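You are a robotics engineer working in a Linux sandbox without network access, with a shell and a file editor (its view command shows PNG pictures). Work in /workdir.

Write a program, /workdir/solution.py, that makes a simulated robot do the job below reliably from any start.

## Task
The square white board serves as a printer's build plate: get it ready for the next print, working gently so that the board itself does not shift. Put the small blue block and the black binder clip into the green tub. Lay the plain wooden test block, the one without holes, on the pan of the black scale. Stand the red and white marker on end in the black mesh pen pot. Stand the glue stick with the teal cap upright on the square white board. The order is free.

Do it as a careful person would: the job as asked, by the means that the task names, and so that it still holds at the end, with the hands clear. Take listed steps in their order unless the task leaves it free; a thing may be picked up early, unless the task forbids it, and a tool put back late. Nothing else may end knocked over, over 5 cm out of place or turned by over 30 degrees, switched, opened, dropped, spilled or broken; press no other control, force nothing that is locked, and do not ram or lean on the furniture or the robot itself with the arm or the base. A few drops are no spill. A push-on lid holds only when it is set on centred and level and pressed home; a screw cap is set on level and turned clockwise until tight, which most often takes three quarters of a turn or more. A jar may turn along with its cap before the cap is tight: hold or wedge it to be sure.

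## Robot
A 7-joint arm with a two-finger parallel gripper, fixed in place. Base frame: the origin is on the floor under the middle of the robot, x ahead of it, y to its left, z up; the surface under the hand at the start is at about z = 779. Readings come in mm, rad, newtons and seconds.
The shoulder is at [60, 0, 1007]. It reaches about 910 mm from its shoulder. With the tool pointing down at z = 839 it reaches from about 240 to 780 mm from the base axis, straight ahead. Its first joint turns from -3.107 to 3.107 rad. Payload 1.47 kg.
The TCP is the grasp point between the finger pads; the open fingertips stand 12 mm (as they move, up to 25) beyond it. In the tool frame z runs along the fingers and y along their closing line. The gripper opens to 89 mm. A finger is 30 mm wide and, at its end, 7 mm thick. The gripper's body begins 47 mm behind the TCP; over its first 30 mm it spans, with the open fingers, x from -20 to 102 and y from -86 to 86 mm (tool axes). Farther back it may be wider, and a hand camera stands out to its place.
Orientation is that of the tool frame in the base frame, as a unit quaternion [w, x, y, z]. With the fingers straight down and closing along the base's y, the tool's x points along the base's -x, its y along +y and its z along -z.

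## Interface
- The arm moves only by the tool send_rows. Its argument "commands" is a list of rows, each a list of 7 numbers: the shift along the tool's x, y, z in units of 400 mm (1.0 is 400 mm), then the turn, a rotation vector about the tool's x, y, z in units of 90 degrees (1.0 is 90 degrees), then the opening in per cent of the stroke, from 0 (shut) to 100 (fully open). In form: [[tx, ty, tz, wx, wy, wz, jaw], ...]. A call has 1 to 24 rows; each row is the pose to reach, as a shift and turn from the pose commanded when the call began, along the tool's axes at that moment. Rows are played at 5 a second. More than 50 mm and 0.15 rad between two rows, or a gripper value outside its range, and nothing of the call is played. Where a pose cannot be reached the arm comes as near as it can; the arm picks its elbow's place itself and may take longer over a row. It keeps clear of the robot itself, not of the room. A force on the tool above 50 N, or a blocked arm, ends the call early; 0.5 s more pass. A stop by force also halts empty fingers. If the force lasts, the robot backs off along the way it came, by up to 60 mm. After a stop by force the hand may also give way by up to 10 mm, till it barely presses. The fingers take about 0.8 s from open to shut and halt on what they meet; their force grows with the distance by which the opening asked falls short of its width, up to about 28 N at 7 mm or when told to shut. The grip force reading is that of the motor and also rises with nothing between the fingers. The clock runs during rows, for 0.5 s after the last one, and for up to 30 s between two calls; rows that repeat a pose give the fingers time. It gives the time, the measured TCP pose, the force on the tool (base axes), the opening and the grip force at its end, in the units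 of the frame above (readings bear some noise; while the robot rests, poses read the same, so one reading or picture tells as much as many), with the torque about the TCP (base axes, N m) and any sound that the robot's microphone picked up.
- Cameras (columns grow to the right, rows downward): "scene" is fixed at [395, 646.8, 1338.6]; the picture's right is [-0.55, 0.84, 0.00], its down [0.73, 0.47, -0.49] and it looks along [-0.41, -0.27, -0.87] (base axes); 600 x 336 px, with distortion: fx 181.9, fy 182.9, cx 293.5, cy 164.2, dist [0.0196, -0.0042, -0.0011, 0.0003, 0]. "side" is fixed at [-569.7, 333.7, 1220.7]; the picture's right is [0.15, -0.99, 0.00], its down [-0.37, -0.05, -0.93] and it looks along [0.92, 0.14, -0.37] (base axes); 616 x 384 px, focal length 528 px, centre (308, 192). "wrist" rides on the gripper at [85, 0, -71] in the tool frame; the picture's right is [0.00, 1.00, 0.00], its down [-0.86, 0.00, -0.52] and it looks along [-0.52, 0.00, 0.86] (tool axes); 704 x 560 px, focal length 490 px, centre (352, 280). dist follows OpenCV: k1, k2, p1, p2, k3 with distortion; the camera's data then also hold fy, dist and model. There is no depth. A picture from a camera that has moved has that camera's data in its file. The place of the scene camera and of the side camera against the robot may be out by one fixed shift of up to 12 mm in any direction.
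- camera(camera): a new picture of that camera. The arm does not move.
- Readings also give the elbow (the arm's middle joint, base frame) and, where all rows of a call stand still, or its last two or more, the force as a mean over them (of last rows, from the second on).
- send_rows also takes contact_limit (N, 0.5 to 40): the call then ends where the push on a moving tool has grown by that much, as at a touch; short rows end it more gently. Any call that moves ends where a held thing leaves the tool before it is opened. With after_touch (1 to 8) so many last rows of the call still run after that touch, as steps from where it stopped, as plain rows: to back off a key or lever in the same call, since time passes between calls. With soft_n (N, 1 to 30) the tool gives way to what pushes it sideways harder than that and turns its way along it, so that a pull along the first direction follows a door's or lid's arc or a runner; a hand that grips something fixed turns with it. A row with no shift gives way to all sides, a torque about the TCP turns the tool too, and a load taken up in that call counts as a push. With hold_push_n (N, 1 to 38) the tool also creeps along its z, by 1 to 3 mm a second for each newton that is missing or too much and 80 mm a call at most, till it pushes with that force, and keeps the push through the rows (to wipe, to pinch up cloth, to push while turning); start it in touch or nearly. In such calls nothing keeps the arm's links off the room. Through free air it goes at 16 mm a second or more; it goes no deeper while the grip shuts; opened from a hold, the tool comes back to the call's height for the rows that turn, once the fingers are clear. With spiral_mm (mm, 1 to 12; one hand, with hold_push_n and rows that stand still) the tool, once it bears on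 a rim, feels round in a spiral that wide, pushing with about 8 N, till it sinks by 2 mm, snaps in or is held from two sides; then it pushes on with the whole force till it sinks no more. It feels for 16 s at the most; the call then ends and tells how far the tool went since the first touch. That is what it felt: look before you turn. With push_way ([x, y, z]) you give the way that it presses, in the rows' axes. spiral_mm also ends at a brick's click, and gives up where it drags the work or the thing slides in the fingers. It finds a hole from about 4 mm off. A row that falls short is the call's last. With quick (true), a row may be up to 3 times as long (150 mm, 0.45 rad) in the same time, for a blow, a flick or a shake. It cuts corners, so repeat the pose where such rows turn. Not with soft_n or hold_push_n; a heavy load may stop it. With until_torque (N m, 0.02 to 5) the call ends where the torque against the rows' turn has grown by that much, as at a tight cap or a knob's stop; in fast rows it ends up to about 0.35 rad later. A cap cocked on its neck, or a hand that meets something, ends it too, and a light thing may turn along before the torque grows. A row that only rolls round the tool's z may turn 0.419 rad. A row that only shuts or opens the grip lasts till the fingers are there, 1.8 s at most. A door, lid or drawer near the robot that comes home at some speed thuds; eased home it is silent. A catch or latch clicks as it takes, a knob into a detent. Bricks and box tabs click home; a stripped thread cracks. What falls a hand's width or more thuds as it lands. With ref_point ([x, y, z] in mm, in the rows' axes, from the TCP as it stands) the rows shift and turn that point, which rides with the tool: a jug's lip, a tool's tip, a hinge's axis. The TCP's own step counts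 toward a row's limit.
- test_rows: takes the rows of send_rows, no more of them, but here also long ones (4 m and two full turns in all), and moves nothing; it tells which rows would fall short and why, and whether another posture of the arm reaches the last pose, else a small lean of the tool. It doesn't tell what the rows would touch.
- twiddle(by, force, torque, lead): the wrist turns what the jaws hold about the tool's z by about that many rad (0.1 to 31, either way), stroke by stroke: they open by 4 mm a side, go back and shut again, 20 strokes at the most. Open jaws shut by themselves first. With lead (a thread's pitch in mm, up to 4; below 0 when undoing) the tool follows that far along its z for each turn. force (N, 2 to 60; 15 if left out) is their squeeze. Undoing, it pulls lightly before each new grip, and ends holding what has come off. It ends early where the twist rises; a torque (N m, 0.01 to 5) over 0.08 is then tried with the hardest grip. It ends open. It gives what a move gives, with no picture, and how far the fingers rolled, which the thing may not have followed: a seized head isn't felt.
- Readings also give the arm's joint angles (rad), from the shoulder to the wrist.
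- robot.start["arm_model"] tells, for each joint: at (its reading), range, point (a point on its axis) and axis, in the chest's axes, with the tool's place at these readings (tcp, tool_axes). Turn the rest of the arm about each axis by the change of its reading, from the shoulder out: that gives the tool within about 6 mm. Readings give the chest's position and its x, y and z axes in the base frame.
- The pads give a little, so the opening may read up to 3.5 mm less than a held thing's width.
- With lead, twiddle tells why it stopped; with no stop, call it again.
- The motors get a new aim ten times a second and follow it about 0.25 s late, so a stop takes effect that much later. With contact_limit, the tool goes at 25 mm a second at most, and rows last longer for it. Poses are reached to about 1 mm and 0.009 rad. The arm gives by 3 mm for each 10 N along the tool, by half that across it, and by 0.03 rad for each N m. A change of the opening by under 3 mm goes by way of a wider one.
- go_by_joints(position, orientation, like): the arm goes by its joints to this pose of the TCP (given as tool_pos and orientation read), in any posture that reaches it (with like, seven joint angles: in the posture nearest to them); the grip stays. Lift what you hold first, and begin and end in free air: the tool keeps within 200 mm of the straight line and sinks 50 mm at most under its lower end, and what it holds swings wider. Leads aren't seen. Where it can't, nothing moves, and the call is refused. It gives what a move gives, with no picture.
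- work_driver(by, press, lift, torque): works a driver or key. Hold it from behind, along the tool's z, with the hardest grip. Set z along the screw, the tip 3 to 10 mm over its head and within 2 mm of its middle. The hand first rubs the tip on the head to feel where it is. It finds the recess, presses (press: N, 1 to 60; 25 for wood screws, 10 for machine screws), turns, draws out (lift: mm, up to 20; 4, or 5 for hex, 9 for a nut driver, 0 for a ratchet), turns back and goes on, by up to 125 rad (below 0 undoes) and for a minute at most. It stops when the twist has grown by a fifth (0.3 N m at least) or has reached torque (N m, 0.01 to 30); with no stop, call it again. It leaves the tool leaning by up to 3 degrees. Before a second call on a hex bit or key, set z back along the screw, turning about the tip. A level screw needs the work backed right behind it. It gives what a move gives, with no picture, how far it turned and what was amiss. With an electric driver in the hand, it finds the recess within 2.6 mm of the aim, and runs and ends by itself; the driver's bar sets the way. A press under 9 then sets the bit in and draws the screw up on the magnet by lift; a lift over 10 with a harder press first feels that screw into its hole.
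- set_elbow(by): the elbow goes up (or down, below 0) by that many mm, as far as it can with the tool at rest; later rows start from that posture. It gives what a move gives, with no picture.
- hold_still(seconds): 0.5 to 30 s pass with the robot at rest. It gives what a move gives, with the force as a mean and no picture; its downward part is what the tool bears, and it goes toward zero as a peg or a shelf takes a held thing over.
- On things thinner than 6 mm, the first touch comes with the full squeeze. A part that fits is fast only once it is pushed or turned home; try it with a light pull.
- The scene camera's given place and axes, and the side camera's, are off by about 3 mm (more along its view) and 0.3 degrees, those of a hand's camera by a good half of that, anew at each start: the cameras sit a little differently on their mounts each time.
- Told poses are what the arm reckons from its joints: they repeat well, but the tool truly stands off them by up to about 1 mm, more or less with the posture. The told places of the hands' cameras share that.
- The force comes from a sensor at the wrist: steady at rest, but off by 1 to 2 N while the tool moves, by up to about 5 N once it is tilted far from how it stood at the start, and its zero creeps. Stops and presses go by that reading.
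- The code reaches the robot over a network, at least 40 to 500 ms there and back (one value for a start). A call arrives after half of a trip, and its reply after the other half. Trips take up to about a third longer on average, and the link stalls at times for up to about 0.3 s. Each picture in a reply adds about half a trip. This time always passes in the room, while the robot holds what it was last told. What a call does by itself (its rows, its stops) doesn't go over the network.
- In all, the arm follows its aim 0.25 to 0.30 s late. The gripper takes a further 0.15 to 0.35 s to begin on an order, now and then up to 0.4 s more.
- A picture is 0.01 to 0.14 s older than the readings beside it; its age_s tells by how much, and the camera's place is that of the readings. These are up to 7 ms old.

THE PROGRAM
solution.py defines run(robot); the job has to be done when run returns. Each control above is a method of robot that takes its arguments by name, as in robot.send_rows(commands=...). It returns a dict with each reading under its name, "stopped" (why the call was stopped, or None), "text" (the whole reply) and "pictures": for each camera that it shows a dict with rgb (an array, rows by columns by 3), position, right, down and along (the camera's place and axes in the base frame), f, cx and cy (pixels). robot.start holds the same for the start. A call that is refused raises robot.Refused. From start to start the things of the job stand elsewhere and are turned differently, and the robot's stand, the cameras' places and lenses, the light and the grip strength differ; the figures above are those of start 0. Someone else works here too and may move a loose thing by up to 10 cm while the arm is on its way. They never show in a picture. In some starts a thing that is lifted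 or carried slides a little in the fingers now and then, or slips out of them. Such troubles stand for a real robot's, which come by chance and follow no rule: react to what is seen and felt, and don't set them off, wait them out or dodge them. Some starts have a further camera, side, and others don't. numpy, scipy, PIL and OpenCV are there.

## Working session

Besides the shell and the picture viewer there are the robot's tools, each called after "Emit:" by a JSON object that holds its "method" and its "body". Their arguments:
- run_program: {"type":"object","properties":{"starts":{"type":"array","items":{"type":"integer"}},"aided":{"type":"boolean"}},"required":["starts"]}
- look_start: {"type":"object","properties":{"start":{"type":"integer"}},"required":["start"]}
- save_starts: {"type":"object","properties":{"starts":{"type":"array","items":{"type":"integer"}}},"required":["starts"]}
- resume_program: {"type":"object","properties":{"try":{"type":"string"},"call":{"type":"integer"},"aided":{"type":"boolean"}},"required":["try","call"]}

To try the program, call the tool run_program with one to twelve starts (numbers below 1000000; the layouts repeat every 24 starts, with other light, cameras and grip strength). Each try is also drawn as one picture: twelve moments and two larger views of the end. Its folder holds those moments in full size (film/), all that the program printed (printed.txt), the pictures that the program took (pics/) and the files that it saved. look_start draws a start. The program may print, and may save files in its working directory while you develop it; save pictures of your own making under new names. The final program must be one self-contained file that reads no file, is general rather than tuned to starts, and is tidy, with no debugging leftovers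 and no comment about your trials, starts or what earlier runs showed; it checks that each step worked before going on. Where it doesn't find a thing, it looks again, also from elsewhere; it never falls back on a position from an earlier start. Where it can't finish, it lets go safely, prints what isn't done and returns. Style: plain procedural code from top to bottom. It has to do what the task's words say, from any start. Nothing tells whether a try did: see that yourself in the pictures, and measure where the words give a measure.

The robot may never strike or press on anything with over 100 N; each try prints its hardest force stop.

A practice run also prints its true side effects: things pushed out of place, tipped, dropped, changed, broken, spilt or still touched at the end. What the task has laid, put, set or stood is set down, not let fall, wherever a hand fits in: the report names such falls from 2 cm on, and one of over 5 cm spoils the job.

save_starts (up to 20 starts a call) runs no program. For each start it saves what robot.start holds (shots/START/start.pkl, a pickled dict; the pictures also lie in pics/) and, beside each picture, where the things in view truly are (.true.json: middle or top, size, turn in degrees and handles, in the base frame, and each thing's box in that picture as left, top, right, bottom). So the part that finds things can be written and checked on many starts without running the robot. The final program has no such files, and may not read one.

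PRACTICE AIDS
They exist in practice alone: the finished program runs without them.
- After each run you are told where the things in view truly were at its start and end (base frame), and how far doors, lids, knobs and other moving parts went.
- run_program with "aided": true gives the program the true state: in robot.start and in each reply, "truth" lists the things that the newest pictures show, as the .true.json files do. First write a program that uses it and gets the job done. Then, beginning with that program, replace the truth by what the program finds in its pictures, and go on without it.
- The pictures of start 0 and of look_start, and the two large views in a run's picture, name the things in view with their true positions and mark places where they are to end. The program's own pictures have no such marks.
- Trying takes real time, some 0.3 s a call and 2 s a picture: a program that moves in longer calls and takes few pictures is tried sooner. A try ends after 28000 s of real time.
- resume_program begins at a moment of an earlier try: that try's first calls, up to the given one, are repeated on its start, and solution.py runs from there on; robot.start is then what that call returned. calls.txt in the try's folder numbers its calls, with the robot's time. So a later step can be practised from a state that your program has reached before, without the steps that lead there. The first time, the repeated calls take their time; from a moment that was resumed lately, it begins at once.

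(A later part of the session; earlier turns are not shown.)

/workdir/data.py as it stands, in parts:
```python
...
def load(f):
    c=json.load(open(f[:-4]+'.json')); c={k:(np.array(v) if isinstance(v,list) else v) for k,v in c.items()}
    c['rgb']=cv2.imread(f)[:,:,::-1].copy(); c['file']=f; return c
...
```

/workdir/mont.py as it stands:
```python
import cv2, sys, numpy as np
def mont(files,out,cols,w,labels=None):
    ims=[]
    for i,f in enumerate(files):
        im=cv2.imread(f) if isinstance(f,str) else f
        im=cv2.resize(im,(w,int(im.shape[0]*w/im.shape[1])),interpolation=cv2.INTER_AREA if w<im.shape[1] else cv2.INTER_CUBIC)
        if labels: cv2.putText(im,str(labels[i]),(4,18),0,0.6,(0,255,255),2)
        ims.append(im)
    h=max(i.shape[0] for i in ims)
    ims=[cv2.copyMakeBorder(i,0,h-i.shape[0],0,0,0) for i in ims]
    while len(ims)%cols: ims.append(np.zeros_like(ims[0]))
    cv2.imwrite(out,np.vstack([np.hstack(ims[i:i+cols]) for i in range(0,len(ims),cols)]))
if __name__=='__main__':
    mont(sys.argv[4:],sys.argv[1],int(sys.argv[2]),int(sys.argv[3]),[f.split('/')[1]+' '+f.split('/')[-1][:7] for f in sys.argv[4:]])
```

Emit:
{"method": "run_program", "body": {"starts": [213,214,215,216,217,218,219,220,221,222,223,224], "aided": false}}

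```text
start 213: the program ran to its end; ended at 527 s after 386 calls; force stops 0; side effects: none; picture: runs/020_start213/film.png
truly, at the start (base frame, mm): small block eraser middle [198.0, 537.0, 789.0], turned -45.0 degrees; small parts tub middle [-9.0, 600.0, 787.0], turned -104.0 degrees; binder clip middle [225.0, 609.0, 793.0], turned -139.0 degrees; wooden stop block middle [332.0, 629.0, 793.0], turned -45.0 degrees; kitchen scale pan top [182.0, 805.0, 778.0], turned -45.0 degrees; marker pen middle [312.0, 424.0, 794.0], turned -165.0 degrees; pen pot top [392.0, 305.0, 783.0], turned 145.0 degrees; glue stick middle [470.0, 223.0, 827.0], turned -155.0 degrees; square work board middle [327.0, 538.0, 782.0], turned -44.0 degrees; pen pot middle [392.0, 305.0, 828.0], turned 145.0 degrees; steel ruler middle [158.0, 412.0, 780.0], turned -44.0 degrees; sticky note middle [319.0, 529.0, 785.0], turned -39.0 degrees; kitchen scale tare button middle [148.0, 692.0, 779.0], slid to -0.0 (shut 0.0, open 2.0)
truly, at the end (base frame, mm): small block eraser middle [-1.0, 627.0, 768.0], turned 76.0 degrees; small parts tub middle [-9.0, 600.0, 787.0], turned -104.0 degrees; binder clip middle [-12.0, 593.0, 772.0], turned -104.0 degrees; wooden stop block middle [184.0, 806.0, 786.0], turned -75.0 degrees; kitchen scale pan top [182.0, 805.0, 778.0], turned -45.0 degrees; marker pen middle [384.0, 309.0, 850.0], turned -17.0 degrees; pen pot top [392.0, 305.0, 783.0], turned 145.0 degrees; glue stick middle [276.0, 566.0, 833.0], turned -69.0 degrees; square work board middle [327.0, 538.0, 782.0], turned -44.0 degrees; sticky note middle [320.0, 529.0, 785.0], turned -39.0 degrees; pen pot middle [392.0, 305.0, 828.0], turned 145.0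 degrees; unsharpened pencil middle [497.0, 702.0, 820.0], turned -126.0 degrees; unsharpened pencil middle [543.0, 655.0, 820.0], turned -126.0 degrees; unsharpened pencil middle [521.0, 682.0, 820.0], turned -126.0 degrees; unsharpened pencil middle [474.0, 724.0, 820.0], turned -126.0 degrees; unsharpened pencil middle [449.0, 742.0, 820.0], turned -126.0 degrees
truly, parts that move: kitchen scale tare button slides from 0 (shut) to 2 (open) mm: -0 at the start, -0 to -0 on the way, -0 at the end

start 214: the program ran to its end; ended at 512 s after 334 calls; force stops 0; side effects: none; picture: runs/020_start214/film.png
truly, at the start (base frame, mm): small block eraser middle [233.0, 573.0, 789.0], turned -45.0 degrees; small parts tub middle [62.0, 672.0, 787.0], turned -53.0 degrees; binder clip middle [475.0, 573.0, 793.0], turned -56.0 degrees; wooden stop block middle [367.0, 665.0, 793.0], turned -45.0 degrees; kitchen scale pan top [217.0, 840.0, 778.0], turned -45.0 degrees; marker pen middle [406.0, 474.0, 794.0], turned 73.0 degrees; pen pot top [479.0, 354.0, 783.0], turned -91.0 degrees; glue stick middle [720.0, 522.0, 827.0], turned 71.0 degrees; square work board middle [362.0, 573.0, 782.0], turned -44.0 degrees; steel ruler middle [194.0, 447.0, 780.0], turned -44.0 degrees; pen pot middle [479.0, 354.0, 828.0], turned -91.0 degrees; sticky note middle [355.0, 564.0, 785.0], turned -39.0 degrees
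truly, at the end (base frame, mm): small block eraser middle [45.0, 695.0, 768.0], turned -52.0 degrees; small parts tub middle [62.0, 672.0, 787.0], turned -53.0 degrees; binder clip middle [65.0, 666.0, 772.0], turned -52.0 degrees; wooden stop block middle [218.0, 839.0, 786.0], turned -105.0 degrees; kitchen scale pan top [217.0, 840.0, 778.0], turned -45.0 degrees; marker pen middle [474.0, 348.0, 850.0], turned 79.0 degrees; pen pot top [479.0, 354.0, 783.0], turned -91.0 degrees; glue stick middle [306.0, 597.0, 833.0], turned 99.0 degrees; square work board middle [362.0, 573.0, 782.0], turned -44.0 degrees; sticky note middle [355.0, 564.0, 785.0], turned -39.0 degrees; pen pot middle [479.0, 354.0, 828.0], turned -91.0 degrees; unsharpened pencil middle [532.0, 737.0, 820.0], turned -126.0 degrees; unsharpened pencil middle [578.0, 690.0, 820.0], turned -126.0 degrees; unsharpened pencil middle [556.0, 717.0, 820.0], turned -126.0 degrees; steel ruler middle [194.0, 447.0, 780.0], turned -44.0 degrees; unsharpened pencil middle [509.0, 759.0, 820.0], turned -126.0 degrees
truly, parts that move: sharpener rotor turns from 0 (shut) to 360 (open) degrees: -0 at the start, -0 to -0 on the way, -0 at the end; kitchen scale tare button slides from 0 (shut) to 2 (open) mm: -0 at the start, -0 to -0 on the way, -0 at the end

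start 215: the program ran to its end; ended at 456 s after 298 calls; force stops 0; side effects: none; picture: runs/020_start215/film.png
truly, at the start (base frame, mm): small block eraser middle [233.0, 573.0, 789.0], turned -45.0 degrees; small parts tub middle [69.0, 642.0, 787.0], turned 61.0 degrees; binder clip middle [467.0, 588.0, 793.0], turned -77.0 degrees; wooden stop block middle [367.0, 665.0, 793.0], turned -45.0 degrees; kitchen scale pan top [217.0, 840.0, 778.0], turned -45.0 degrees; marker pen middle [368.0, 473.0, 794.0], turned 53.0 degrees; pen pot top [385.0, 305.0, 783.0], turned -117.0 degrees; glue stick middle [658.0, 379.0, 827.0], turned -44.0 degrees; square work board middle [362.0, 573.0, 782.0], turned -44.0 degrees; steel ruler middle [194.0, 447.0, 780.0], turned -44.0 degrees; sticky note middle [355.0, 564.0, 785.0], turned -39.0 degrees; kitchen scale tare button middle [183.0, 728.0, 779.0], slid to -0.0 (shut 0.0, open 2.0); pen pot middle [385.0, 305.0, 828.0], turned -117.0 degrees
truly, at the end (base frame, mm): small block eraser middle [82.0, 667.0, 768.0], turned -119.0 degrees; small parts tub middle [69.0, 642.0, 787.0], turned 61.0 degrees; binder clip middle [66.0, 635.0, 772.0], turned -120.0 degrees; wooden stop block middle [219.0, 840.0, 786.0], turned -105.0 degrees; kitchen scale pan top [217.0, 840.0, 778.0], turned -45.0 degrees; marker pen middle [375.0, 307.0, 850.0], turned -12.0 degrees; pen pot top [385.0, 305.0, 783.0], turned -117.0 degrees; glue stick middle [413.0, 601.0, 833.0], turned -17.0 degrees; square work board middle [362.0, 573.0, 782.0], turned -44.0 degrees; sticky note middle [355.0, 564.0, 785.0], turned -39.0 degrees; unsharpened pencil middle [578.0, 690.0, 820.0], turned -126.0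 degrees; unsharpened pencil middle [556.0, 717.0, 820.0], turned -126.0 degrees; unsharpened pencil middle [532.0, 737.0, 820.0], turned -126.0 degrees; unsharpened pencil middle [509.0, 759.0, 820.0], turned -126.0 degrees; unsharpened pencil middle [484.0, 778.0, 820.0], turned -126.0 degrees; pen pot middle [385.0, 305.0, 828.0], turned -117.0 degrees
truly, parts that move: kitchen scale tare button slides from 0 (shut) to 2 (open) mm: -0 at the start, -0 to -0 on the way, -0 at the end

start 216: the program ran to its end; ended at 464 s after 296 calls; force stops 0; side effects: none; picture: runs/020_start216/film.png
truly, at the start (base frame, mm): small block eraser middle [198.0, 537.0, 789.0], turned -45.0 degrees; small parts tub middle [15.0, 655.0, 787.0], turned -110.0 degrees; binder clip middle [341.0, 411.0, 793.0], turned -52.0 degrees; wooden stop block middle [332.0, 629.0, 793.0], turned -45.0 degrees; kitchen scale pan top [182.0, 805.0, 778.0], turned -45.0 degrees; marker pen middle [401.0, 532.0, 794.0], turned 36.0 degrees; pen pot top [413.0, 306.0, 783.0], turned 168.0 degrees; glue stick middle [617.0, 485.0, 827.0], turned 158.0 degrees; square work board middle [327.0, 538.0, 782.0], turned -44.0 degrees; pen pot middle [413.0, 306.0, 828.0], turned 168.0 degrees; thick cable connector middle [571.0, 255.0, 788.0], turned 72.0 degrees; thick black cable middle [434.0, 108.0, 753.0]; thin lead connector middle [652.0, 199.0, 784.0], turned 75.0 degrees; sticky note middle [319.0, 529.0, 785.0], turned -39.0 degrees; steel ruler middle [158.0, 412.0, 780.0], turned -44.0 degrees; thin black lead middle [513.0, 14.0, 727.0]
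truly, at the end (base frame, mm): small block eraser middle [25.0, 681.0, 768.0], turned -110.0 degrees; small parts tub middle [15.0, 655.0, 787.0], turned -110.0 degrees; binder clip middle [12.0, 649.0, 772.0], turned -109.0 degrees; wooden stop block middle [183.0, 804.0, 786.0], turned -75.0 degrees; kitchen scale pan top [182.0, 805.0, 778.0], turned -45.0 degrees; marker pen middle [402.0, 308.0, 850.0], turned -11.0 degrees; pen pot top [413.0, 306.0, 783.0], turned 168.0 degrees; glue stick middle [381.0, 519.0, 833.0], turned 176.0 degrees; square work board middle [327.0, 538.0, 782.0], turned -44.0 degrees; pen pot middle [413.0, 306.0, 828.0], turned 168.0 degrees; sticky note middle [319.0, 529.0, 785.0], turned -39.0 degrees; unsharpened pencil middle [543.0, 655.0, 820.0], turned -126.0 degrees; unsharpened pencil middle [521.0, 682.0, 820.0], turned -126.0 degrees; unsharpened pencil middle [496.0, 702.0, 820.0], turned -126.0 degrees; thick cable connector middle [571.0, 255.0, 788.0], turned 72.0 degrees; unsharpened pencil middle [474.0, 724.0, 820.0], turned -126.0 degrees
truly, parts that move: sharpener rotor turns from 0 (shut) to 360 (open) degrees: -0 at the start, -0 to -0 on the way, -0 at the end; kitchen scale tare button slides from 0 (shut) to 2 (open) mm: -0 at the start, -0 to -0 on the way, -0 at the end

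start 217: the program ran to its end; ended at 434 s after 300 calls; force stops 0; side effects: none; picture: runs/020_start217/film.png
truly, at the start (base frame, mm): small block eraser middle [481.0, 396.0, 789.0], turned -45.0 degrees; small parts tub middle [238.0, 476.0, 787.0], turned -114.0 degrees; binder clip middle [634.0, 236.0, 793.0], turned -30.0 degrees; wooden stop block middle [615.0, 488.0, 793.0], turned -45.0 degrees; kitchen scale pan top [465.0, 663.0, 778.0], turned -45.0 degrees; marker pen middle [694.0, 357.0, 794.0], turned -86.0 degrees; pen pot top [615.0, 24.0, 783.0], turned 124.0 degrees; glue stick middle [816.0, 160.0, 827.0], turned -135.0 degrees; square work board middle [610.0, 397.0, 782.0], turned -44.0 degrees; sharpener rotor middle [128.0, 611.0, 874.0], turned to -0.0 degrees (shut 0.0, open 360.0); steel ruler middle [441.0, 270.0, 780.0], turned -44.0 degrees; small barrel plug middle [161.0, 566.0, 781.0], turned 39.0 degrees; electric pencil sharpener middle [128.0, 611.0, 840.0], turned -51.0 degrees; shavings bin middle [110.0, 610.0, 859.0], turned -51.0 degrees; kitchen scale tare button middle [430.0, 551.0, 779.0], slid to -0.0 (shut 0.0, open 2.0)
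truly, at the end (base frame, mm): small block eraser middle [250.0, 503.0, 768.0], turned 66.0 degrees; small parts tub middle [238.0, 476.0, 787.0], turned -114.0 degrees; binder clip middle [236.0, 469.0, 772.0], turned 66.0 degrees; wooden stop block middle [466.0, 663.0, 786.0], turned 28.0 degrees; kitchen scale pan top [465.0, 663.0, 778.0], turned -45.0 degrees; marker pen middle [608.0, 31.0, 850.0], turned -41.0 degrees; pen pot top [615.0, 24.0, 783.0], turned 124.0 degrees; glue stick middle [659.0, 421.0, 833.0], turned -113.0 degrees; square work board middle [610.0, 397.0, 782.0], turned -44.0 degrees; sticky note middle [602.0, 388.0, 785.0], turned -39.0 degrees; unsharpened pencil middle [826.0, 513.0, 820.0], turned -126.0 degrees; unsharpened pencil middle [804.0, 540.0, 820.0], turned -126.0 degrees; unsharpened pencil middle [779.0, 561.0, 820.0], turned -126.0 degrees; unsharpened pencil middle [757.0, 582.0, 820.0], turned -126.0 degrees; unsharpened pencil middle [731.0, 601.0, 820.0], turned -126.0 degrees; narrow work board middle [795.0, 556.0, 782.0], turned -46.0 degrees
truly, parts that move: sharpener rotor turns from 0 (shut) to 360 (open) degrees: -0 at the start, -0 to -0 on the way, -0 at the end; kitchen scale tare button slides from 0 (shut) to 2 (open) mm: -0 at the start, -0 to -0 on the way, -0 at the end

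start 218: the program ran to its end; ended at 633 s after 389 calls; force stops 0; side effects: none; picture: runs/020_start218/film.png
truly, at the start (base frame, mm): small block eraser middle [520.0, 240.0, 789.0], turned -90.0 degrees; small parts tub middle [434.0, 468.0, 787.0], turned 112.0 degrees; binder clip middle [563.0, 88.0, 793.0], turned 83.0 degrees; wooden stop block middle [680.0, 210.0, 793.0], turned -90.0 degrees; kitchen scale pan top [698.0, 440.0, 778.0], turned -90.0 degrees; marker pen middle [634.0, 36.0, 794.0], turned -179.0 degrees; pen pot top [426.0, -105.0, 783.0], turned 83.0 degrees; glue stick middle [705.0, -47.0, 827.0], turned 39.0 degrees; square work board middle [612.0, 149.0, 782.0], turned -89.0 degrees; steel ruler middle [403.0, 179.0, 780.0], turned -90.0 degrees; kitchen scale tare button middle [594.0, 385.0, 779.0], slid to -0.0 (shut 0.0, open 2.0); sticky note middle [600.0, 148.0, 785.0], turned -84.0 degrees
truly, at the end (base frame, mm): small block eraser middle [424.0, 495.0, 768.0], turned -68.0 degrees; small parts tub middle [434.0, 468.0, 787.0], turned 112.0 degrees; binder clip middle [437.0, 461.0, 772.0], turned -68.0 degrees; wooden stop block middle [699.0, 439.0, 786.0], turned -105.0 degrees; kitchen scale pan top [698.0, 440.0, 778.0], turned -90.0 degrees; marker pen middle [434.0, -87.0, 844.0], turned 59.0 degrees; pen pot top [409.0, -146.0, 783.0], turned 80.0 degrees; glue stick middle [622.0, 205.0, 833.0], turned 68.0 degrees; square work board middle [612.0, 149.0, 782.0], turned -89.0 degrees; sticky note middle [600.0, 148.0, 785.0], turned -84.0 degrees; unsharpened pencil middle [848.0, 145.0, 820.0], turned -171.0 degrees; unsharpened pencil middle [847.0, 79.0, 820.0], turned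 -171.0 degrees; unsharpened pencil middle [850.0, 113.0, 820.0], turned -171.0 degrees; unsharpened pencil middle [847.0, 176.0, 820.0], turned -171.0 degrees; unsharpened pencil middle [842.0, 207.0, 820.0], turned -171.0 degrees; sharpened pencil middle [837.0, 239.0, 820.0], turned -171.0 degrees
truly, parts that move: kitchen scale tare button slides from 0 (shut) to 2 (open) mm: -0 at the start, -0 to -0 on the way, -0 at the end

start 219: the program ran to its end; ended at 459 s after 305 calls; force stops 0; side effects: none; picture: runs/020_start219/film.png
truly, at the start (base frame, mm): small block eraser middle [198.0, 537.0, 789.0], turned -45.0 degrees; small parts tub middle [-15.0, 603.0, 787.0], turned -178.0 degrees; binder clip middle [424.0, 544.0, 793.0], turned 68.0 degrees; wooden stop block middle [332.0, 629.0, 793.0], turned -45.0 degrees; kitchen scale pan top [182.0, 805.0, 778.0], turned -45.0 degrees; marker pen middle [337.0, 406.0, 794.0], turned -140.0 degrees; pen pot top [506.0, 395.0, 783.0], turned 125.0 degrees; glue stick middle [517.0, 282.0, 827.0], turned 135.0 degrees; square work board middle [327.0, 538.0, 782.0], turned -44.0 degrees; pen pot middle [506.0, 395.0, 828.0], turned 125.0 degrees; sticky note middle [320.0, 529.0, 785.0], turned -39.0 degrees; thick cable connector middle [571.0, 255.0, 788.0], turned 72.0 degrees; steel ruler middle [158.0, 412.0, 780.0], turned -45.0 degrees; thick black cable middle [434.0, 108.0, 753.0]; unsharpened pencil middle [543.0, 655.0, 820.0], turned -126.0 degrees; thin lead connector middle [652.0, 198.0, 784.0], turned 75.0 degrees
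truly, at the end (base frame, mm): small block eraser middle [-43.0, 603.0, 768.0], turned 2.0 degrees; small parts tub middle [-15.0, 603.0, 787.0], turned -178.0 degrees; binder clip middle [-8.0, 605.0, 772.0], turned -177.0 degrees; wooden stop block middle [182.0, 807.0, 786.0], turned -75.0 degrees; kitchen scale pan top [182.0, 805.0, 778.0], turned -45.0 degrees; marker pen middle [498.0, 397.0, 850.0], turned 10.0 degrees; pen pot top [506.0, 395.0, 783.0], turned 125.0 degrees; glue stick middle [380.0, 525.0, 833.0], turned 162.0 degrees; square work board middle [327.0, 538.0, 782.0], turned -44.0 degrees; pen pot middle [506.0, 395.0, 828.0], turned 125.0 degrees; sticky note middle [320.0, 529.0, 785.0], turned -39.0 degrees; unsharpened pencil middle [543.0, 655.0, 820.0], turned -126.0 degrees; unsharpened pencil middle [521.0, 681.0, 820.0], turned -126.0 degrees; unsharpened pencil middle [497.0, 702.0, 820.0], turned -126.0 degrees; unsharpened pencil middle [474.0, 723.0, 820.0], turned -126.0 degrees; thick cable connector middle [571.0, 255.0, 788.0], turned 72.0 degrees
truly, parts that move: sharpener rotor turns from 0 (shut) to 360 (open) degrees: -0 at the start, -0 to -0 on the way, -0 at the end; kitchen scale tare button slides from 0 (shut) to 2 (open) mm: -0 at the start, -0 to -0 on the way, -0 at the end

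start 220: the program ran to its end; ended at 410 s after 306 calls; force stops 0; side effects: none; picture: runs/020_start220/film.png
truly, at the start (base frame, mm): small block eraser middle [233.0, 573.0, 789.0], turned -45.0 degrees; small parts tub middle [41.0, 610.0, 787.0], turned 56.0 degrees; binder clip middle [462.0, 533.0, 793.0], turned -109.0 degrees; wooden stop block middle [367.0, 665.0, 793.0], turned -45.0 degrees; kitchen scale pan top [217.0, 840.0, 778.0], turned -45.0 degrees; marker pen middle [390.0, 434.0, 794.0], turned -98.0 degrees; pen pot top [503.0, 317.0, 783.0], turned 15.0 degrees; glue stick middle [590.0, 501.0, 827.0], turned 68.0 degrees; square work board middle [362.0, 573.0, 782.0], turned -44.0 degrees; steel ruler middle [194.0, 447.0, 780.0], turned -44.0 degrees; sticky note middle [355.0, 564.0, 785.0], turned -39.0 degrees; kitchen scale tare button middle [183.0, 728.0, 779.0], slid to -0.0 (shut 0.0, open 2.0)
truly, at the end (base frame, mm): small block eraser middle [57.0, 632.0, 768.0], turned -124.0 degrees; small parts tub middle [41.0, 610.0, 787.0], turned 56.0 degrees; binder clip middle [35.0, 604.0, 772.0], turned -125.0 degrees; wooden stop block middle [217.0, 841.0, 786.0], turned -105.0 degrees; kitchen scale pan top [217.0, 840.0, 778.0], turned -45.0 degrees; marker pen middle [501.0, 317.0, 850.0], turned 71.0 degrees; pen pot top [503.0, 317.0, 783.0], turned 15.0 degrees; glue stick middle [310.0, 601.0, 833.0], turned 95.0 degrees; square work board middle [362.0, 573.0, 782.0], turned -44.0 degrees; sticky note middle [355.0, 564.0, 785.0], turned -39.0 degrees; unsharpened pencil middle [532.0, 737.0, 820.0], turned -126.0 degrees; unsharpened pencil middle [578.0, 690.0, 820.0], turned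 -126.0 degrees; unsharpened pencil middle [556.0, 717.0, 820.0], turned -126.0 degrees; unsharpened pencil middle [509.0, 759.0, 820.0], turned -126.0 degrees; unsharpened pencil middle [484.0, 778.0, 820.0], turned -126.0 degrees; steel ruler middle [194.0, 447.0, 780.0], turned -44.0 degrees
truly, parts that move: kitchen scale tare button slides from 0 (shut) to 2 (open) mm: -0 at the start, -0 to -0 on the way, -0 at the end; sharpener rotor turns from 0 (shut) to 360 (open) degrees: -0 at the start, -0 to -0 on the way, -0 at the end

start 221: the program ran to its end; ended at 448 s after 321 calls; force stops 0; side effects: none; picture: runs/020_start221/film.png
truly, at the start (base frame, mm): small block eraser middle [268.0, 538.0, 789.0], turned -45.0 degrees; small parts tub middle [89.0, 662.0, 787.0], turned -88.0 degrees; binder clip middle [322.0, 490.0, 793.0], turned 57.0 degrees; wooden stop block middle [403.0, 629.0, 793.0], turned -45.0 degrees; kitchen scale pan top [253.0, 805.0, 778.0], turned -45.0 degrees; marker pen middle [452.0, 485.0, 794.0], turned 84.0 degrees; pen pot top [441.0, 218.0, 783.0], turned 8.0 degrees; glue stick middle [729.0, 386.0, 827.0], turned 82.0 degrees; square work board middle [398.0, 538.0, 782.0], turned -44.0 degrees; pen pot middle [441.0, 218.0, 828.0], turned 8.0 degrees; steel ruler middle [229.0, 412.0, 780.0], turned -44.0 degrees; sticky note middle [390.0, 529.0, 785.0], turned -39.0 degrees; thick black cable middle [505.0, 108.0, 753.0]; thick cable connector middle [642.0, 255.0, 788.0], turned 72.0 degrees
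truly, at the end (base frame, mm): small block eraser middle [87.0, 691.0, 768.0], turned -88.0 degrees; small parts tub middle [89.0, 663.0, 787.0], turned -88.0 degrees; binder clip middle [91.0, 657.0, 772.0], turned 92.0 degrees; wooden stop block middle [253.0, 804.0, 786.0], turned -105.0 degrees; kitchen scale pan top [253.0, 805.0, 778.0], turned -45.0 degrees; marker pen middle [434.0, 227.0, 850.0], turned -52.0 degrees; pen pot top [441.0, 218.0, 783.0], turned 8.0 degrees; glue stick middle [408.0, 587.0, 833.0], turned 112.0 degrees; square work board middle [398.0, 538.0, 782.0], turned -44.0 degrees; sticky note middle [390.0, 529.0, 785.0], turned -39.0 degrees; unsharpened pencil middle [614.0, 655.0, 820.0], turned -126.0 degrees; unsharpened pencil middle [591.0, 682.0, 820.0], turned -126.0 degrees; unsharpened pencil middle [567.0, 702.0, 820.0], turned -126.0 degrees; unsharpened pencil middle [545.0, 724.0, 820.0], turned -126.0 degrees; unsharpened pencil middle [519.0, 742.0, 820.0], turned -126.0 degrees; sharpened pencil middle [493.0, 761.0, 820.0], turned -126.0 degrees
truly, parts that move: kitchen scale tare button slides from 0 (shut) to 2 (open) mm: -0 at the start, -0 to -0 on the way, -0 at the end

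start 222: the program ran to its end; ended at 576 s after 328 calls; force stops 0; side effects: none; picture: runs/020_start222/film.png
truly, at the start (base frame, mm): small block eraser middle [410.0, 467.0, 789.0], turned -45.0 degrees; small parts tub middle [150.0, 531.0, 787.0], turned -106.0 degrees; binder clip middle [423.0, 539.0, 793.0], turned 139.0 degrees; wooden stop block middle [544.0, 559.0, 793.0], turned -45.0 degrees; kitchen scale pan top [394.0, 734.0, 778.0], turned -45.0 degrees; marker pen middle [614.0, 429.0, 794.0], turned -124.0 degrees; pen pot top [601.0, 163.0, 783.0], turned 133.0 degrees; glue stick middle [645.0, 262.0, 827.0], turned -65.0 degrees; square work board middle [539.0, 467.0, 782.0], turned -44.0 degrees; pen pot middle [601.0, 163.0, 828.0], turned 133.0 degrees; thick black cable middle [646.0, 38.0, 753.0]; steel ruler middle [370.0, 341.0, 780.0], turned -44.0 degrees; thin black lead middle [725.0, -56.0, 727.0]
truly, at the end (base frame, mm): small block eraser middle [160.0, 561.0, 768.0], turned -106.0 degrees; small parts tub middle [150.0, 531.0, 787.0], turned -106.0 degrees; binder clip middle [150.0, 524.0, 772.0], turned 74.0 degrees; wooden stop block middle [395.0, 736.0, 786.0], turned -87.0 degrees; kitchen scale pan top [394.0, 734.0, 778.0], turned -45.0 degrees; marker pen middle [596.0, 160.0, 850.0], turned 39.0 degrees; pen pot top [601.0, 163.0, 783.0], turned 133.0 degrees; glue stick middle [590.0, 451.0, 833.0], turned -49.0 degrees; square work board middle [539.0, 467.0, 782.0], turned -44.0 degrees; sticky note middle [532.0, 458.0, 785.0], turned -39.0 degrees; pen pot middle [601.0, 163.0, 828.0], turned 133.0 degrees; unsharpened pencil middle [755.0, 584.0, 820.0], turned -126.0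 degrees; unsharpened pencil middle [733.0, 611.0, 820.0], turned -126.0 degrees; thick cable connector middle [784.0, 185.0, 788.0], turned 72.0 degrees; unsharpened pencil middle [709.0, 631.0, 820.0], turned -126.0 degrees; unsharpened pencil middle [686.0, 653.0, 820.0], turned -126.0 degrees
truly, parts that move: kitchen scale tare button slides from 0 (shut) to 2 (open) mm: -0 at the start, -0 to -0 on the way, -0 at the end

start 223: the program ran to its end; ended at 458 s after 308 calls; force stops 0; side effects: none; picture: runs/020_start223/film.png
truly, at the start (base frame, mm): small block eraser middle [198.0, 537.0, 789.0], turned -45.0 degrees; small parts tub middle [-9.0, 631.0, 787.0], turned -92.0 degrees; binder clip middle [363.0, 376.0, 793.0], turned 140.0 degrees; wooden stop block middle [332.0, 629.0, 793.0], turned -45.0 degrees; kitchen scale pan top [182.0, 805.0, 778.0], turned -45.0 degrees; marker pen middle [432.0, 506.0, 794.0], turned 101.0 degrees; pen pot top [420.0, 252.0, 783.0], turned 161.0 degrees; glue stick middle [317.0, 209.0, 827.0], turned -58.0 degrees; square work board middle [327.0, 538.0, 782.0], turned -44.0 degrees; steel ruler middle [158.0, 412.0, 780.0], turned -44.0 degrees; pen pot middle [420.0, 252.0, 828.0], turned 161.0 degrees; sticky note middle [319.0, 529.0, 785.0], turned -39.0 degrees; thick black cable middle [434.0, 108.0, 753.0]
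truly, at the end (base frame, mm): small block eraser middle [-9.0, 660.0, 768.0], turned 88.0 degrees; small parts tub middle [-9.0, 632.0, 787.0], turned -92.0 degrees; binder clip middle [-8.0, 624.0, 772.0], turned 88.0 degrees; wooden stop block middle [183.0, 807.0, 786.0], turned -75.0 degrees; kitchen scale pan top [182.0, 805.0, 778.0], turned -45.0 degrees; marker pen middle [411.0, 261.0, 850.0], turned -34.0 degrees; pen pot top [420.0, 252.0, 783.0], turned 161.0 degrees; glue stick middle [271.0, 562.0, 833.0], turned -94.0 degrees; square work board middle [327.0, 538.0, 782.0], turned -44.0 degrees; sticky note middle [319.0, 529.0, 785.0], turned -39.0 degrees; unsharpened pencil middle [496.0, 702.0, 820.0], turned -126.0 degrees; unsharpened pencil middle [543.0, 655.0, 820.0], turned -126.0 degrees; unsharpened pencil middle [521.0, 682.0, 820.0], turned -126.0 degrees; unsharpened pencil middle [474.0, 724.0, 820.0], turned -126.0 degrees; steel ruler middle [158.0, 412.0, 780.0], turned -44.0 degrees; unsharpened pencil middle [449.0, 742.0, 820.0], turned -126.0 degrees
truly, parts that move: kitchen scale tare button slides from 0 (shut) to 2 (open) mm: -0 at the start, -0 to -0 on the way, -0 at the end; bin handle turns from 0 (shut) to 150 (open) degrees: -0 at the start, -0 to -0 on the way, -0 at the end

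start 224: the program ran to its end; ended at 412 s after 311 calls; force stops 0; side effects: none; picture: runs/020_start224/film.png
truly, at the start (base frame, mm): small block eraser middle [198.0, 537.0, 789.0], turned -45.0 degrees; small parts tub middle [14.0, 669.0, 787.0], turned -47.0 degrees; binder clip middle [272.0, 497.0, 793.0], turned -138.0 degrees; wooden stop block middle [332.0, 629.0, 793.0], turned -45.0 degrees; kitchen scale pan top [182.0, 805.0, 778.0], turned -45.0 degrees; marker pen middle [413.0, 492.0, 794.0], turned 32.0 degrees; pen pot top [306.0, 257.0, 783.0], turned -60.0 degrees; glue stick middle [588.0, 532.0, 827.0], turned -121.0 degrees; square work board middle [327.0, 538.0, 782.0], turned -44.0 degrees; shavings bin middle [-173.0, 752.0, 859.0], turned -51.0 degrees; electric pencil sharpener middle [-154.0, 752.0, 840.0], turned -51.0 degrees; small barrel plug middle [-122.0, 708.0, 781.0], turned 39.0 degrees; steel ruler middle [158.0, 412.0, 780.0], turned -44.0 degrees; kitchen scale tare button middle [148.0, 692.0, 779.0], slid to -0.0 (shut 0.0, open 2.0)
truly, at the end (base frame, mm): small block eraser middle [-5.0, 691.0, 768.0], turned -47.0 degrees; small parts tub middle [14.0, 669.0, 787.0], turned -47.0 degrees; binder clip middle [16.0, 662.0, 772.0], turned -47.0 degrees; wooden stop block middle [184.0, 806.0, 786.0], turned -76.0 degrees; kitchen scale pan top [182.0, 805.0, 778.0], turned -45.0 degrees; marker pen middle [308.0, 251.0, 850.0], turned 114.0 degrees; pen pot top [306.0, 257.0, 783.0], turned -60.0 degrees; glue stick middle [379.0, 526.0, 833.0], turned -110.0 degrees; square work board middle [327.0, 538.0, 782.0], turned -44.0 degrees; sticky note middle [319.0, 529.0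, 785.0], turned -39.0 degrees; unsharpened pencil middle [543.0, 655.0, 820.0], turned -126.0 degrees; unsharpened pencil middle [521.0, 682.0, 820.0], turned -126.0 degrees; pen pot middle [306.0, 257.0, 828.0], turned -60.0 degrees; unsharpened pencil middle [496.0, 702.0, 820.0], turned -126.0 degrees; unsharpened pencil middle [474.0, 724.0, 820.0], turned -126.0 degrees; thick cable connector middle [571.0, 255.0, 788.0], turned 72.0 degrees
truly, parts that move: kitchen scale tare button slides from 0 (shut) to 2 (open) mm: -0 at the start, -0 to -0 on the way, -0 at the end
```

View /workdir/runs/020_start218/film.png

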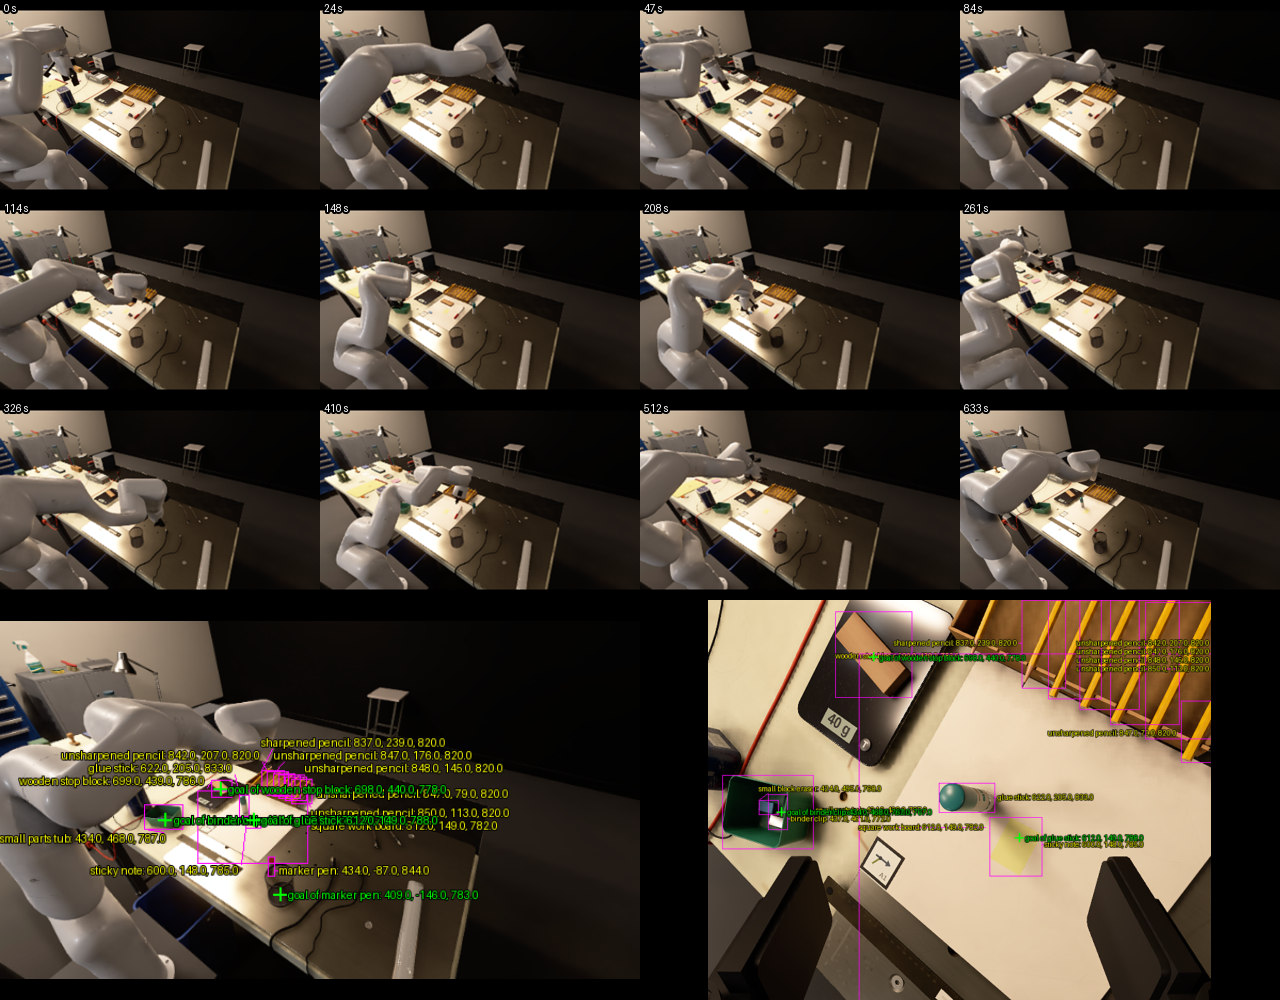

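```bash
cd /workdir && for d in runs/020_*; do echo $d $(cat $d/printed.txt | head -c 300); done; ls runs/020_start218 runs/020_start218/pics | head -30; ls runs/020_start218/pics | wc -l; head -5 runs/020_start218/calls.txt; cat pic.py
```

```text
runs/020_start213
runs/020_start214
runs/020_start215
runs/020_start216
runs/020_start217
runs/020_start218
runs/020_start219
runs/020_start220
runs/020_start221
runs/020_start222
runs/020_start223
runs/020_start224
runs/020_start218:
calls.txt
film
film.png
pics
printed.txt
solution.py

runs/020_start218/pics:
000_scene.json
000_scene.png
000_side.json
000_side.png
000_wrist.json
000_wrist.png
004_wrist.json
004_wrist.png
007_wrist.json
007_wrist.png
011_wrist.json
011_wrist.png
015_wrist.json
015_wrist.png
018_wrist.json
018_wrist.png
022_wrist.json
022_wrist.png
026_wrist.json
026_wrist.png
029_wrist.json
220
1 0.2 s test_rows
2 5.3 s send_rows
3 5.7 s camera
4 6.3 s test_rows
5 9.8 s send_rows
"""pic.py cols width run:k,k,k ... -> v/a.jpg (gamma brightened, optional :crop)"""
import sys,glob,cv2,numpy as np
from mont import mont
ims=[];lab=[]
for a in sys.argv[3:]:
    d,ks,*crop=a.split(':'); fs=sorted(glob.glob(f'runs/{d}/pics/*_wrist.png'),key=lambda f:int(f.split('/')[-1].split('_')[0]))
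    for k in ks.split(','):
        im=cv2.imread(fs[int(k)])
        if crop: h=int(crop[0]); im=im[280-h*4//5:280+h*4//5,352-h:352+h]
        ims.append(np.uint8(255*(im/255)**.75)); lab.append(d[4:]+' '+k)
mont(ims,'v/a.jpg',int(sys.argv[1]),int(sys.argv[2]),lab)
```

```bash
cd /workdir && python - <<'EOF'
import glob,json
fs=sorted(glob.glob('runs/020_start218/pics/*_wrist.json'),key=lambda f:int(f.split('/')[-1].split('_')[0]))
calls=[l.split() for l in open('runs/020_start218/calls.txt')]
cam=[c for c in calls if c[3]=='camera']
import numpy as np
for k,f in enumerate(fs):
    j=json.load(open(f))
    if k>=60:
        p=np.array(j['position']);a=np.array(j['along']); s=p+a*(800-p[2])/a[2]
        print(k,cam[k-1][:2],p.round(),s.round())
EOF
```

```text
60 ['225', '379.8'] [ 514. -128. 1128.] [ 418. -101.  800.]
61 ['228', '382.9'] [ 495. -250. 1128.] [419. -89. 800.]
62 ['231', '387.2'] [ 630.   56. 1090.] [629.  56. 800.]
63 ['234', '391.2'] [ 653.  -58. 1091.] [629.  53. 800.]
64 ['245', '414.7'] [ 514. -127. 1128.] [ 418. -101.  800.]
65 ['248', '417.8'] [ 494. -251. 1128.] [420. -91. 800.]
66 ['251', '420.9'] [ 513. -128. 1128.] [ 418. -101.  800.]
67 ['254', '424.0'] [ 493. -252. 1129.] [417. -89. 800.]
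68 ['257', '428.3'] [ 561.  -13. 1129.] [ 412. -112.  800.]
69 ['260', '431.8'] [ 659. -170. 1127.] [402. -97. 800.]
70 ['263', '434.8'] [ 513. -128. 1128.] [ 416. -102.  800.]
71 ['266', '437.9'] [ 494. -252. 1128.] [418. -90. 800.]
72 ['269', '442.2'] [ 626.   68. 1089.] [624.  68. 800.]
73 ['272', '446.3'] [ 651.  -46. 1089.] [626.  64. 800.]
74 ['275', '451.3'] [766.  92. 936.] [670.  62. 800.]
75 ['278', '457.5'] [765.  92. 876.] [712.  76. 800.]
76 ['285', '470.2'] [ 590.   65. 1045.] [592. 402. 800.]
77 ['288', '476.8'] [ 380. -181. 1114.] [596. 194. 800.]
78 ['296', '497.0'] [ 514. -129. 1127.] [ 416. -102.  800.]
79 ['299', '500.1'] [ 493. -250. 1128.] [419. -90. 800.]
80 ['302', '503.3'] [ 494. -181. 1128.] [ 398. -142.  800.]
81 ['305', '506.3'] [ 459. -300. 1128.] [ 402. -130.  800.]
82 ['308', '512.3'] [ 615.  150. 1185.] [612. 149. 800.]
83 ['311', '516.5'] [ 706.  -47. 1156.] [707. -46. 800.]
84 ['314', '519.8'] [ 711. -164. 1156.] [704. -26. 800.]
85 ['317', '527.9'] [791. -52. 993.] [675. -44. 800.]
86 ['319', '532.5'] [791. -52. 930.] [712. -46. 800.]
87 ['329', '553.4'] [ 623.  206. 1162.] [623. 203. 800.]
88 ['332', '557.3'] [ 674.  102. 1162.] [609. 228. 800.]
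89 ['335', '562.9'] [ 437.  467. 1088.] [436. 467. 800.]
90 ['338', '566.8'] [ 535.  407. 1087.] [440. 465. 800.]
91 ['341', '570.8'] [ 436.  468. 1088.] [435. 468. 800.]
92 ['344', '574.2'] [ 534.  406. 1088.] [441. 465. 800.]
93 ['347', '577.5'] [ 436.  469. 1087.] [433. 466. 800.]
94 ['350', '581.4'] [ 534.  406. 1087.] [439. 465. 800.]
95 ['353', '585.4'] [ 436.  467. 1088.] [436. 467. 800.]
96 ['356', '588.5'] [ 535.  406. 1088.] [439. 465. 800.]
97 ['359', '592.0'] [ 676.  434. 1169.] [682. 437. 800.]
98 ['362', '595.2'] [ 780.  316. 1169.] [689. 427. 800.]
99 ['365', '599.5'] [ 602.  571. 1169.] [676. 448. 800.]
100 ['368', '603.4'] [ 689.  432. 1088.] [699. 439. 800.]
101 ['371', '606.5'] [ 767.  342. 1088.] [703. 435. 800.]
102 ['374', '614.2'] [ 492. -180. 1129.] [ 397. -140.  800.]
103 ['377', '617.3'] [ 460. -301. 1128.] [ 401. -130.  800.]
104 ['380', '620.5'] [ 495. -181. 1127.] [ 399. -140.  800.]
105 ['383', '623.5'] [ 461. -300. 1128.] [ 404. -131.  800.]
106 ['386', '629.1'] [ 623.  206. 1163.] [623. 206. 800.]
107 ['389', '632.3'] [ 675.  100. 1162.] [611. 225. 800.]
```

```bash
cd /workdir && python pic.py 4 400 020_start218:60,62,64,66,70,72,76,77,78,79,80,81 && sed -n 228,300p runs/020_start218/calls.txt | tr '\n' ';'
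```

```text
228 382.9 s camera;229 383.6 s test_rows;230 386.8 s send_rows;231 387.2 s camera;232 387.8 s test_rows;233 390.9 s send_rows;234 391.2 s camera;235 393.0 s test_rows;236 396.3 s send_rows;237 400.7 s send_rows;238 401.9 s send_rows;239 403.8 s send_rows;240 405.6 s send_rows;241 406.4 s test_rows;242 409.5 s send_rows;243 409.9 s test_rows;244 414.3 s send_rows;245 414.7 s camera;246 415.4 s test_rows;247 417.5 s send_rows;248 417.8 s camera;249 418.5 s test_rows;250 420.6 s send_rows;251 420.9 s camera;252 421.5 s test_rows;253 423.6 s send_rows;254 424.0 s camera;255 424.6 s test_rows;256 427.9 s send_rows;257 428.3 s camera;258 428.9 s test_rows;259 431.4 s send_rows;260 431.8 s camera;261 432.3 s test_rows;262 434.4 s send_rows;263 434.8 s camera;264 435.4 s test_rows;265 437.5 s send_rows;266 437.9 s camera;267 438.5 s test_rows;268 441.8 s send_rows;269 442.2 s camera;270 442.8 s test_rows;271 445.9 s send_rows;272 446.3 s camera;273 448.1 s test_rows;274 450.9 s send_rows;275 451.3 s camera;276 456.1 s send_rows;277 457.1 s send_rows;278 457.5 s camera;279 459.6 s send_rows;280 461.4 s send_rows;281 462.2 s test_rows;282 467.9 s send_rows;283 468.2 s test_rows;284 469.9 s send_rows;285 470.2 s camera;286 471.1 s test_rows;287 476.5 s send_rows;288 476.8 s camera;289 484.4 s send_rows;290 486.1 s send_rows;291 488.5 s send_rows;292 488.9 s test_rows;293 494.6 s send_rows;294 494.9 s test_rows;295 496.6 s send_rows;296 497.0 s camera;297 497.6 s test_rows;298 499.8 s send_rows;299 500.1 s camera;300 500.8 s test_rows;
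```

View /workdir/v/a.jpg

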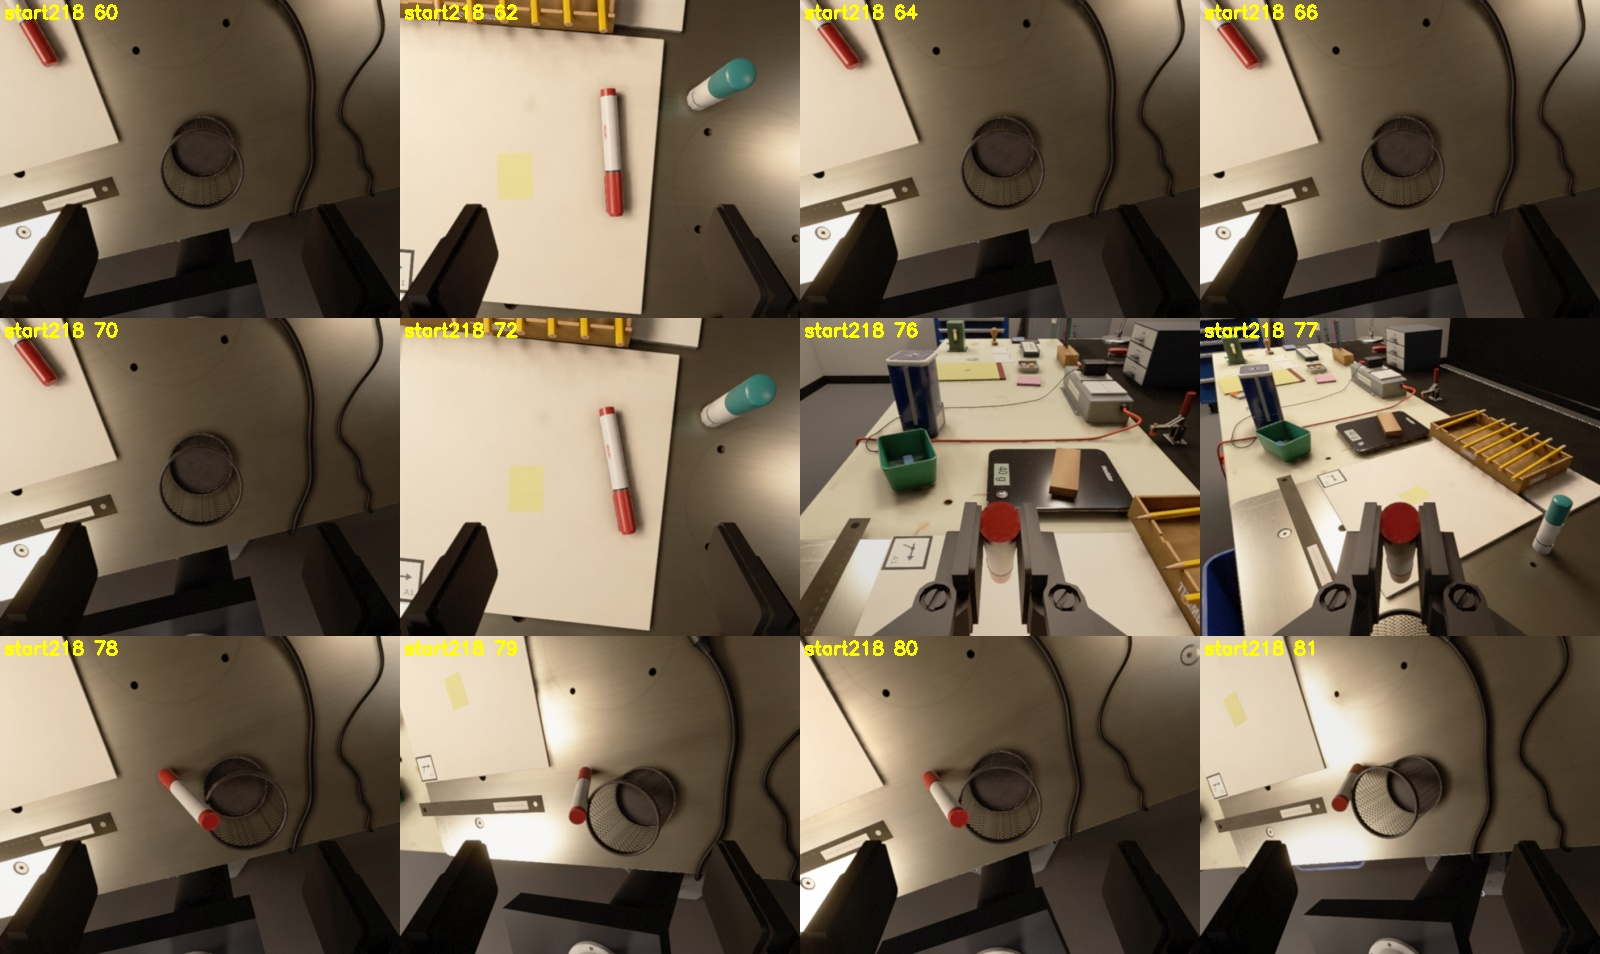

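```bash
cd /workdir && cp solution.py sol_020.py && python - <<'EOF'
import glob,cv2,numpy as np
from mont import mont
ims=[];lab=[]
import json
for d in sorted(glob.glob('runs/020_*')):
    fs=sorted(glob.glob(d+'/pics/*_wrist.png'),key=lambda f:int(f.split('/')[-1].split('_')[0]))
    for k,f in enumerate(fs):
        j=json.load(open(f[:-3]+'json'))
        if j['along'][2]>-0.68:
            im=cv2.imread(f)[300:560,270:434]
            ims.append(np.uint8(255*(im/255)**.75)); lab.append(d[-3:]+' '+str(k))
print(len(ims))
mont(ims,'v/a.jpg',9,180,lab)
EOF
cat > solution.py <<'EOF'
def run(robot):
    print(robot.start['tool_pos'], robot.start['orientation'], robot.start['opening']) if 'tool_pos' in robot.start else 0
    for r in (robot.start, robot.camera(camera='scene'), robot.camera(camera='wrist')):
        for t in r.get('truth',[]):
            if t['name'] in ('marker pen','pen pot'): print(t)
EOF
```

```text
24
```

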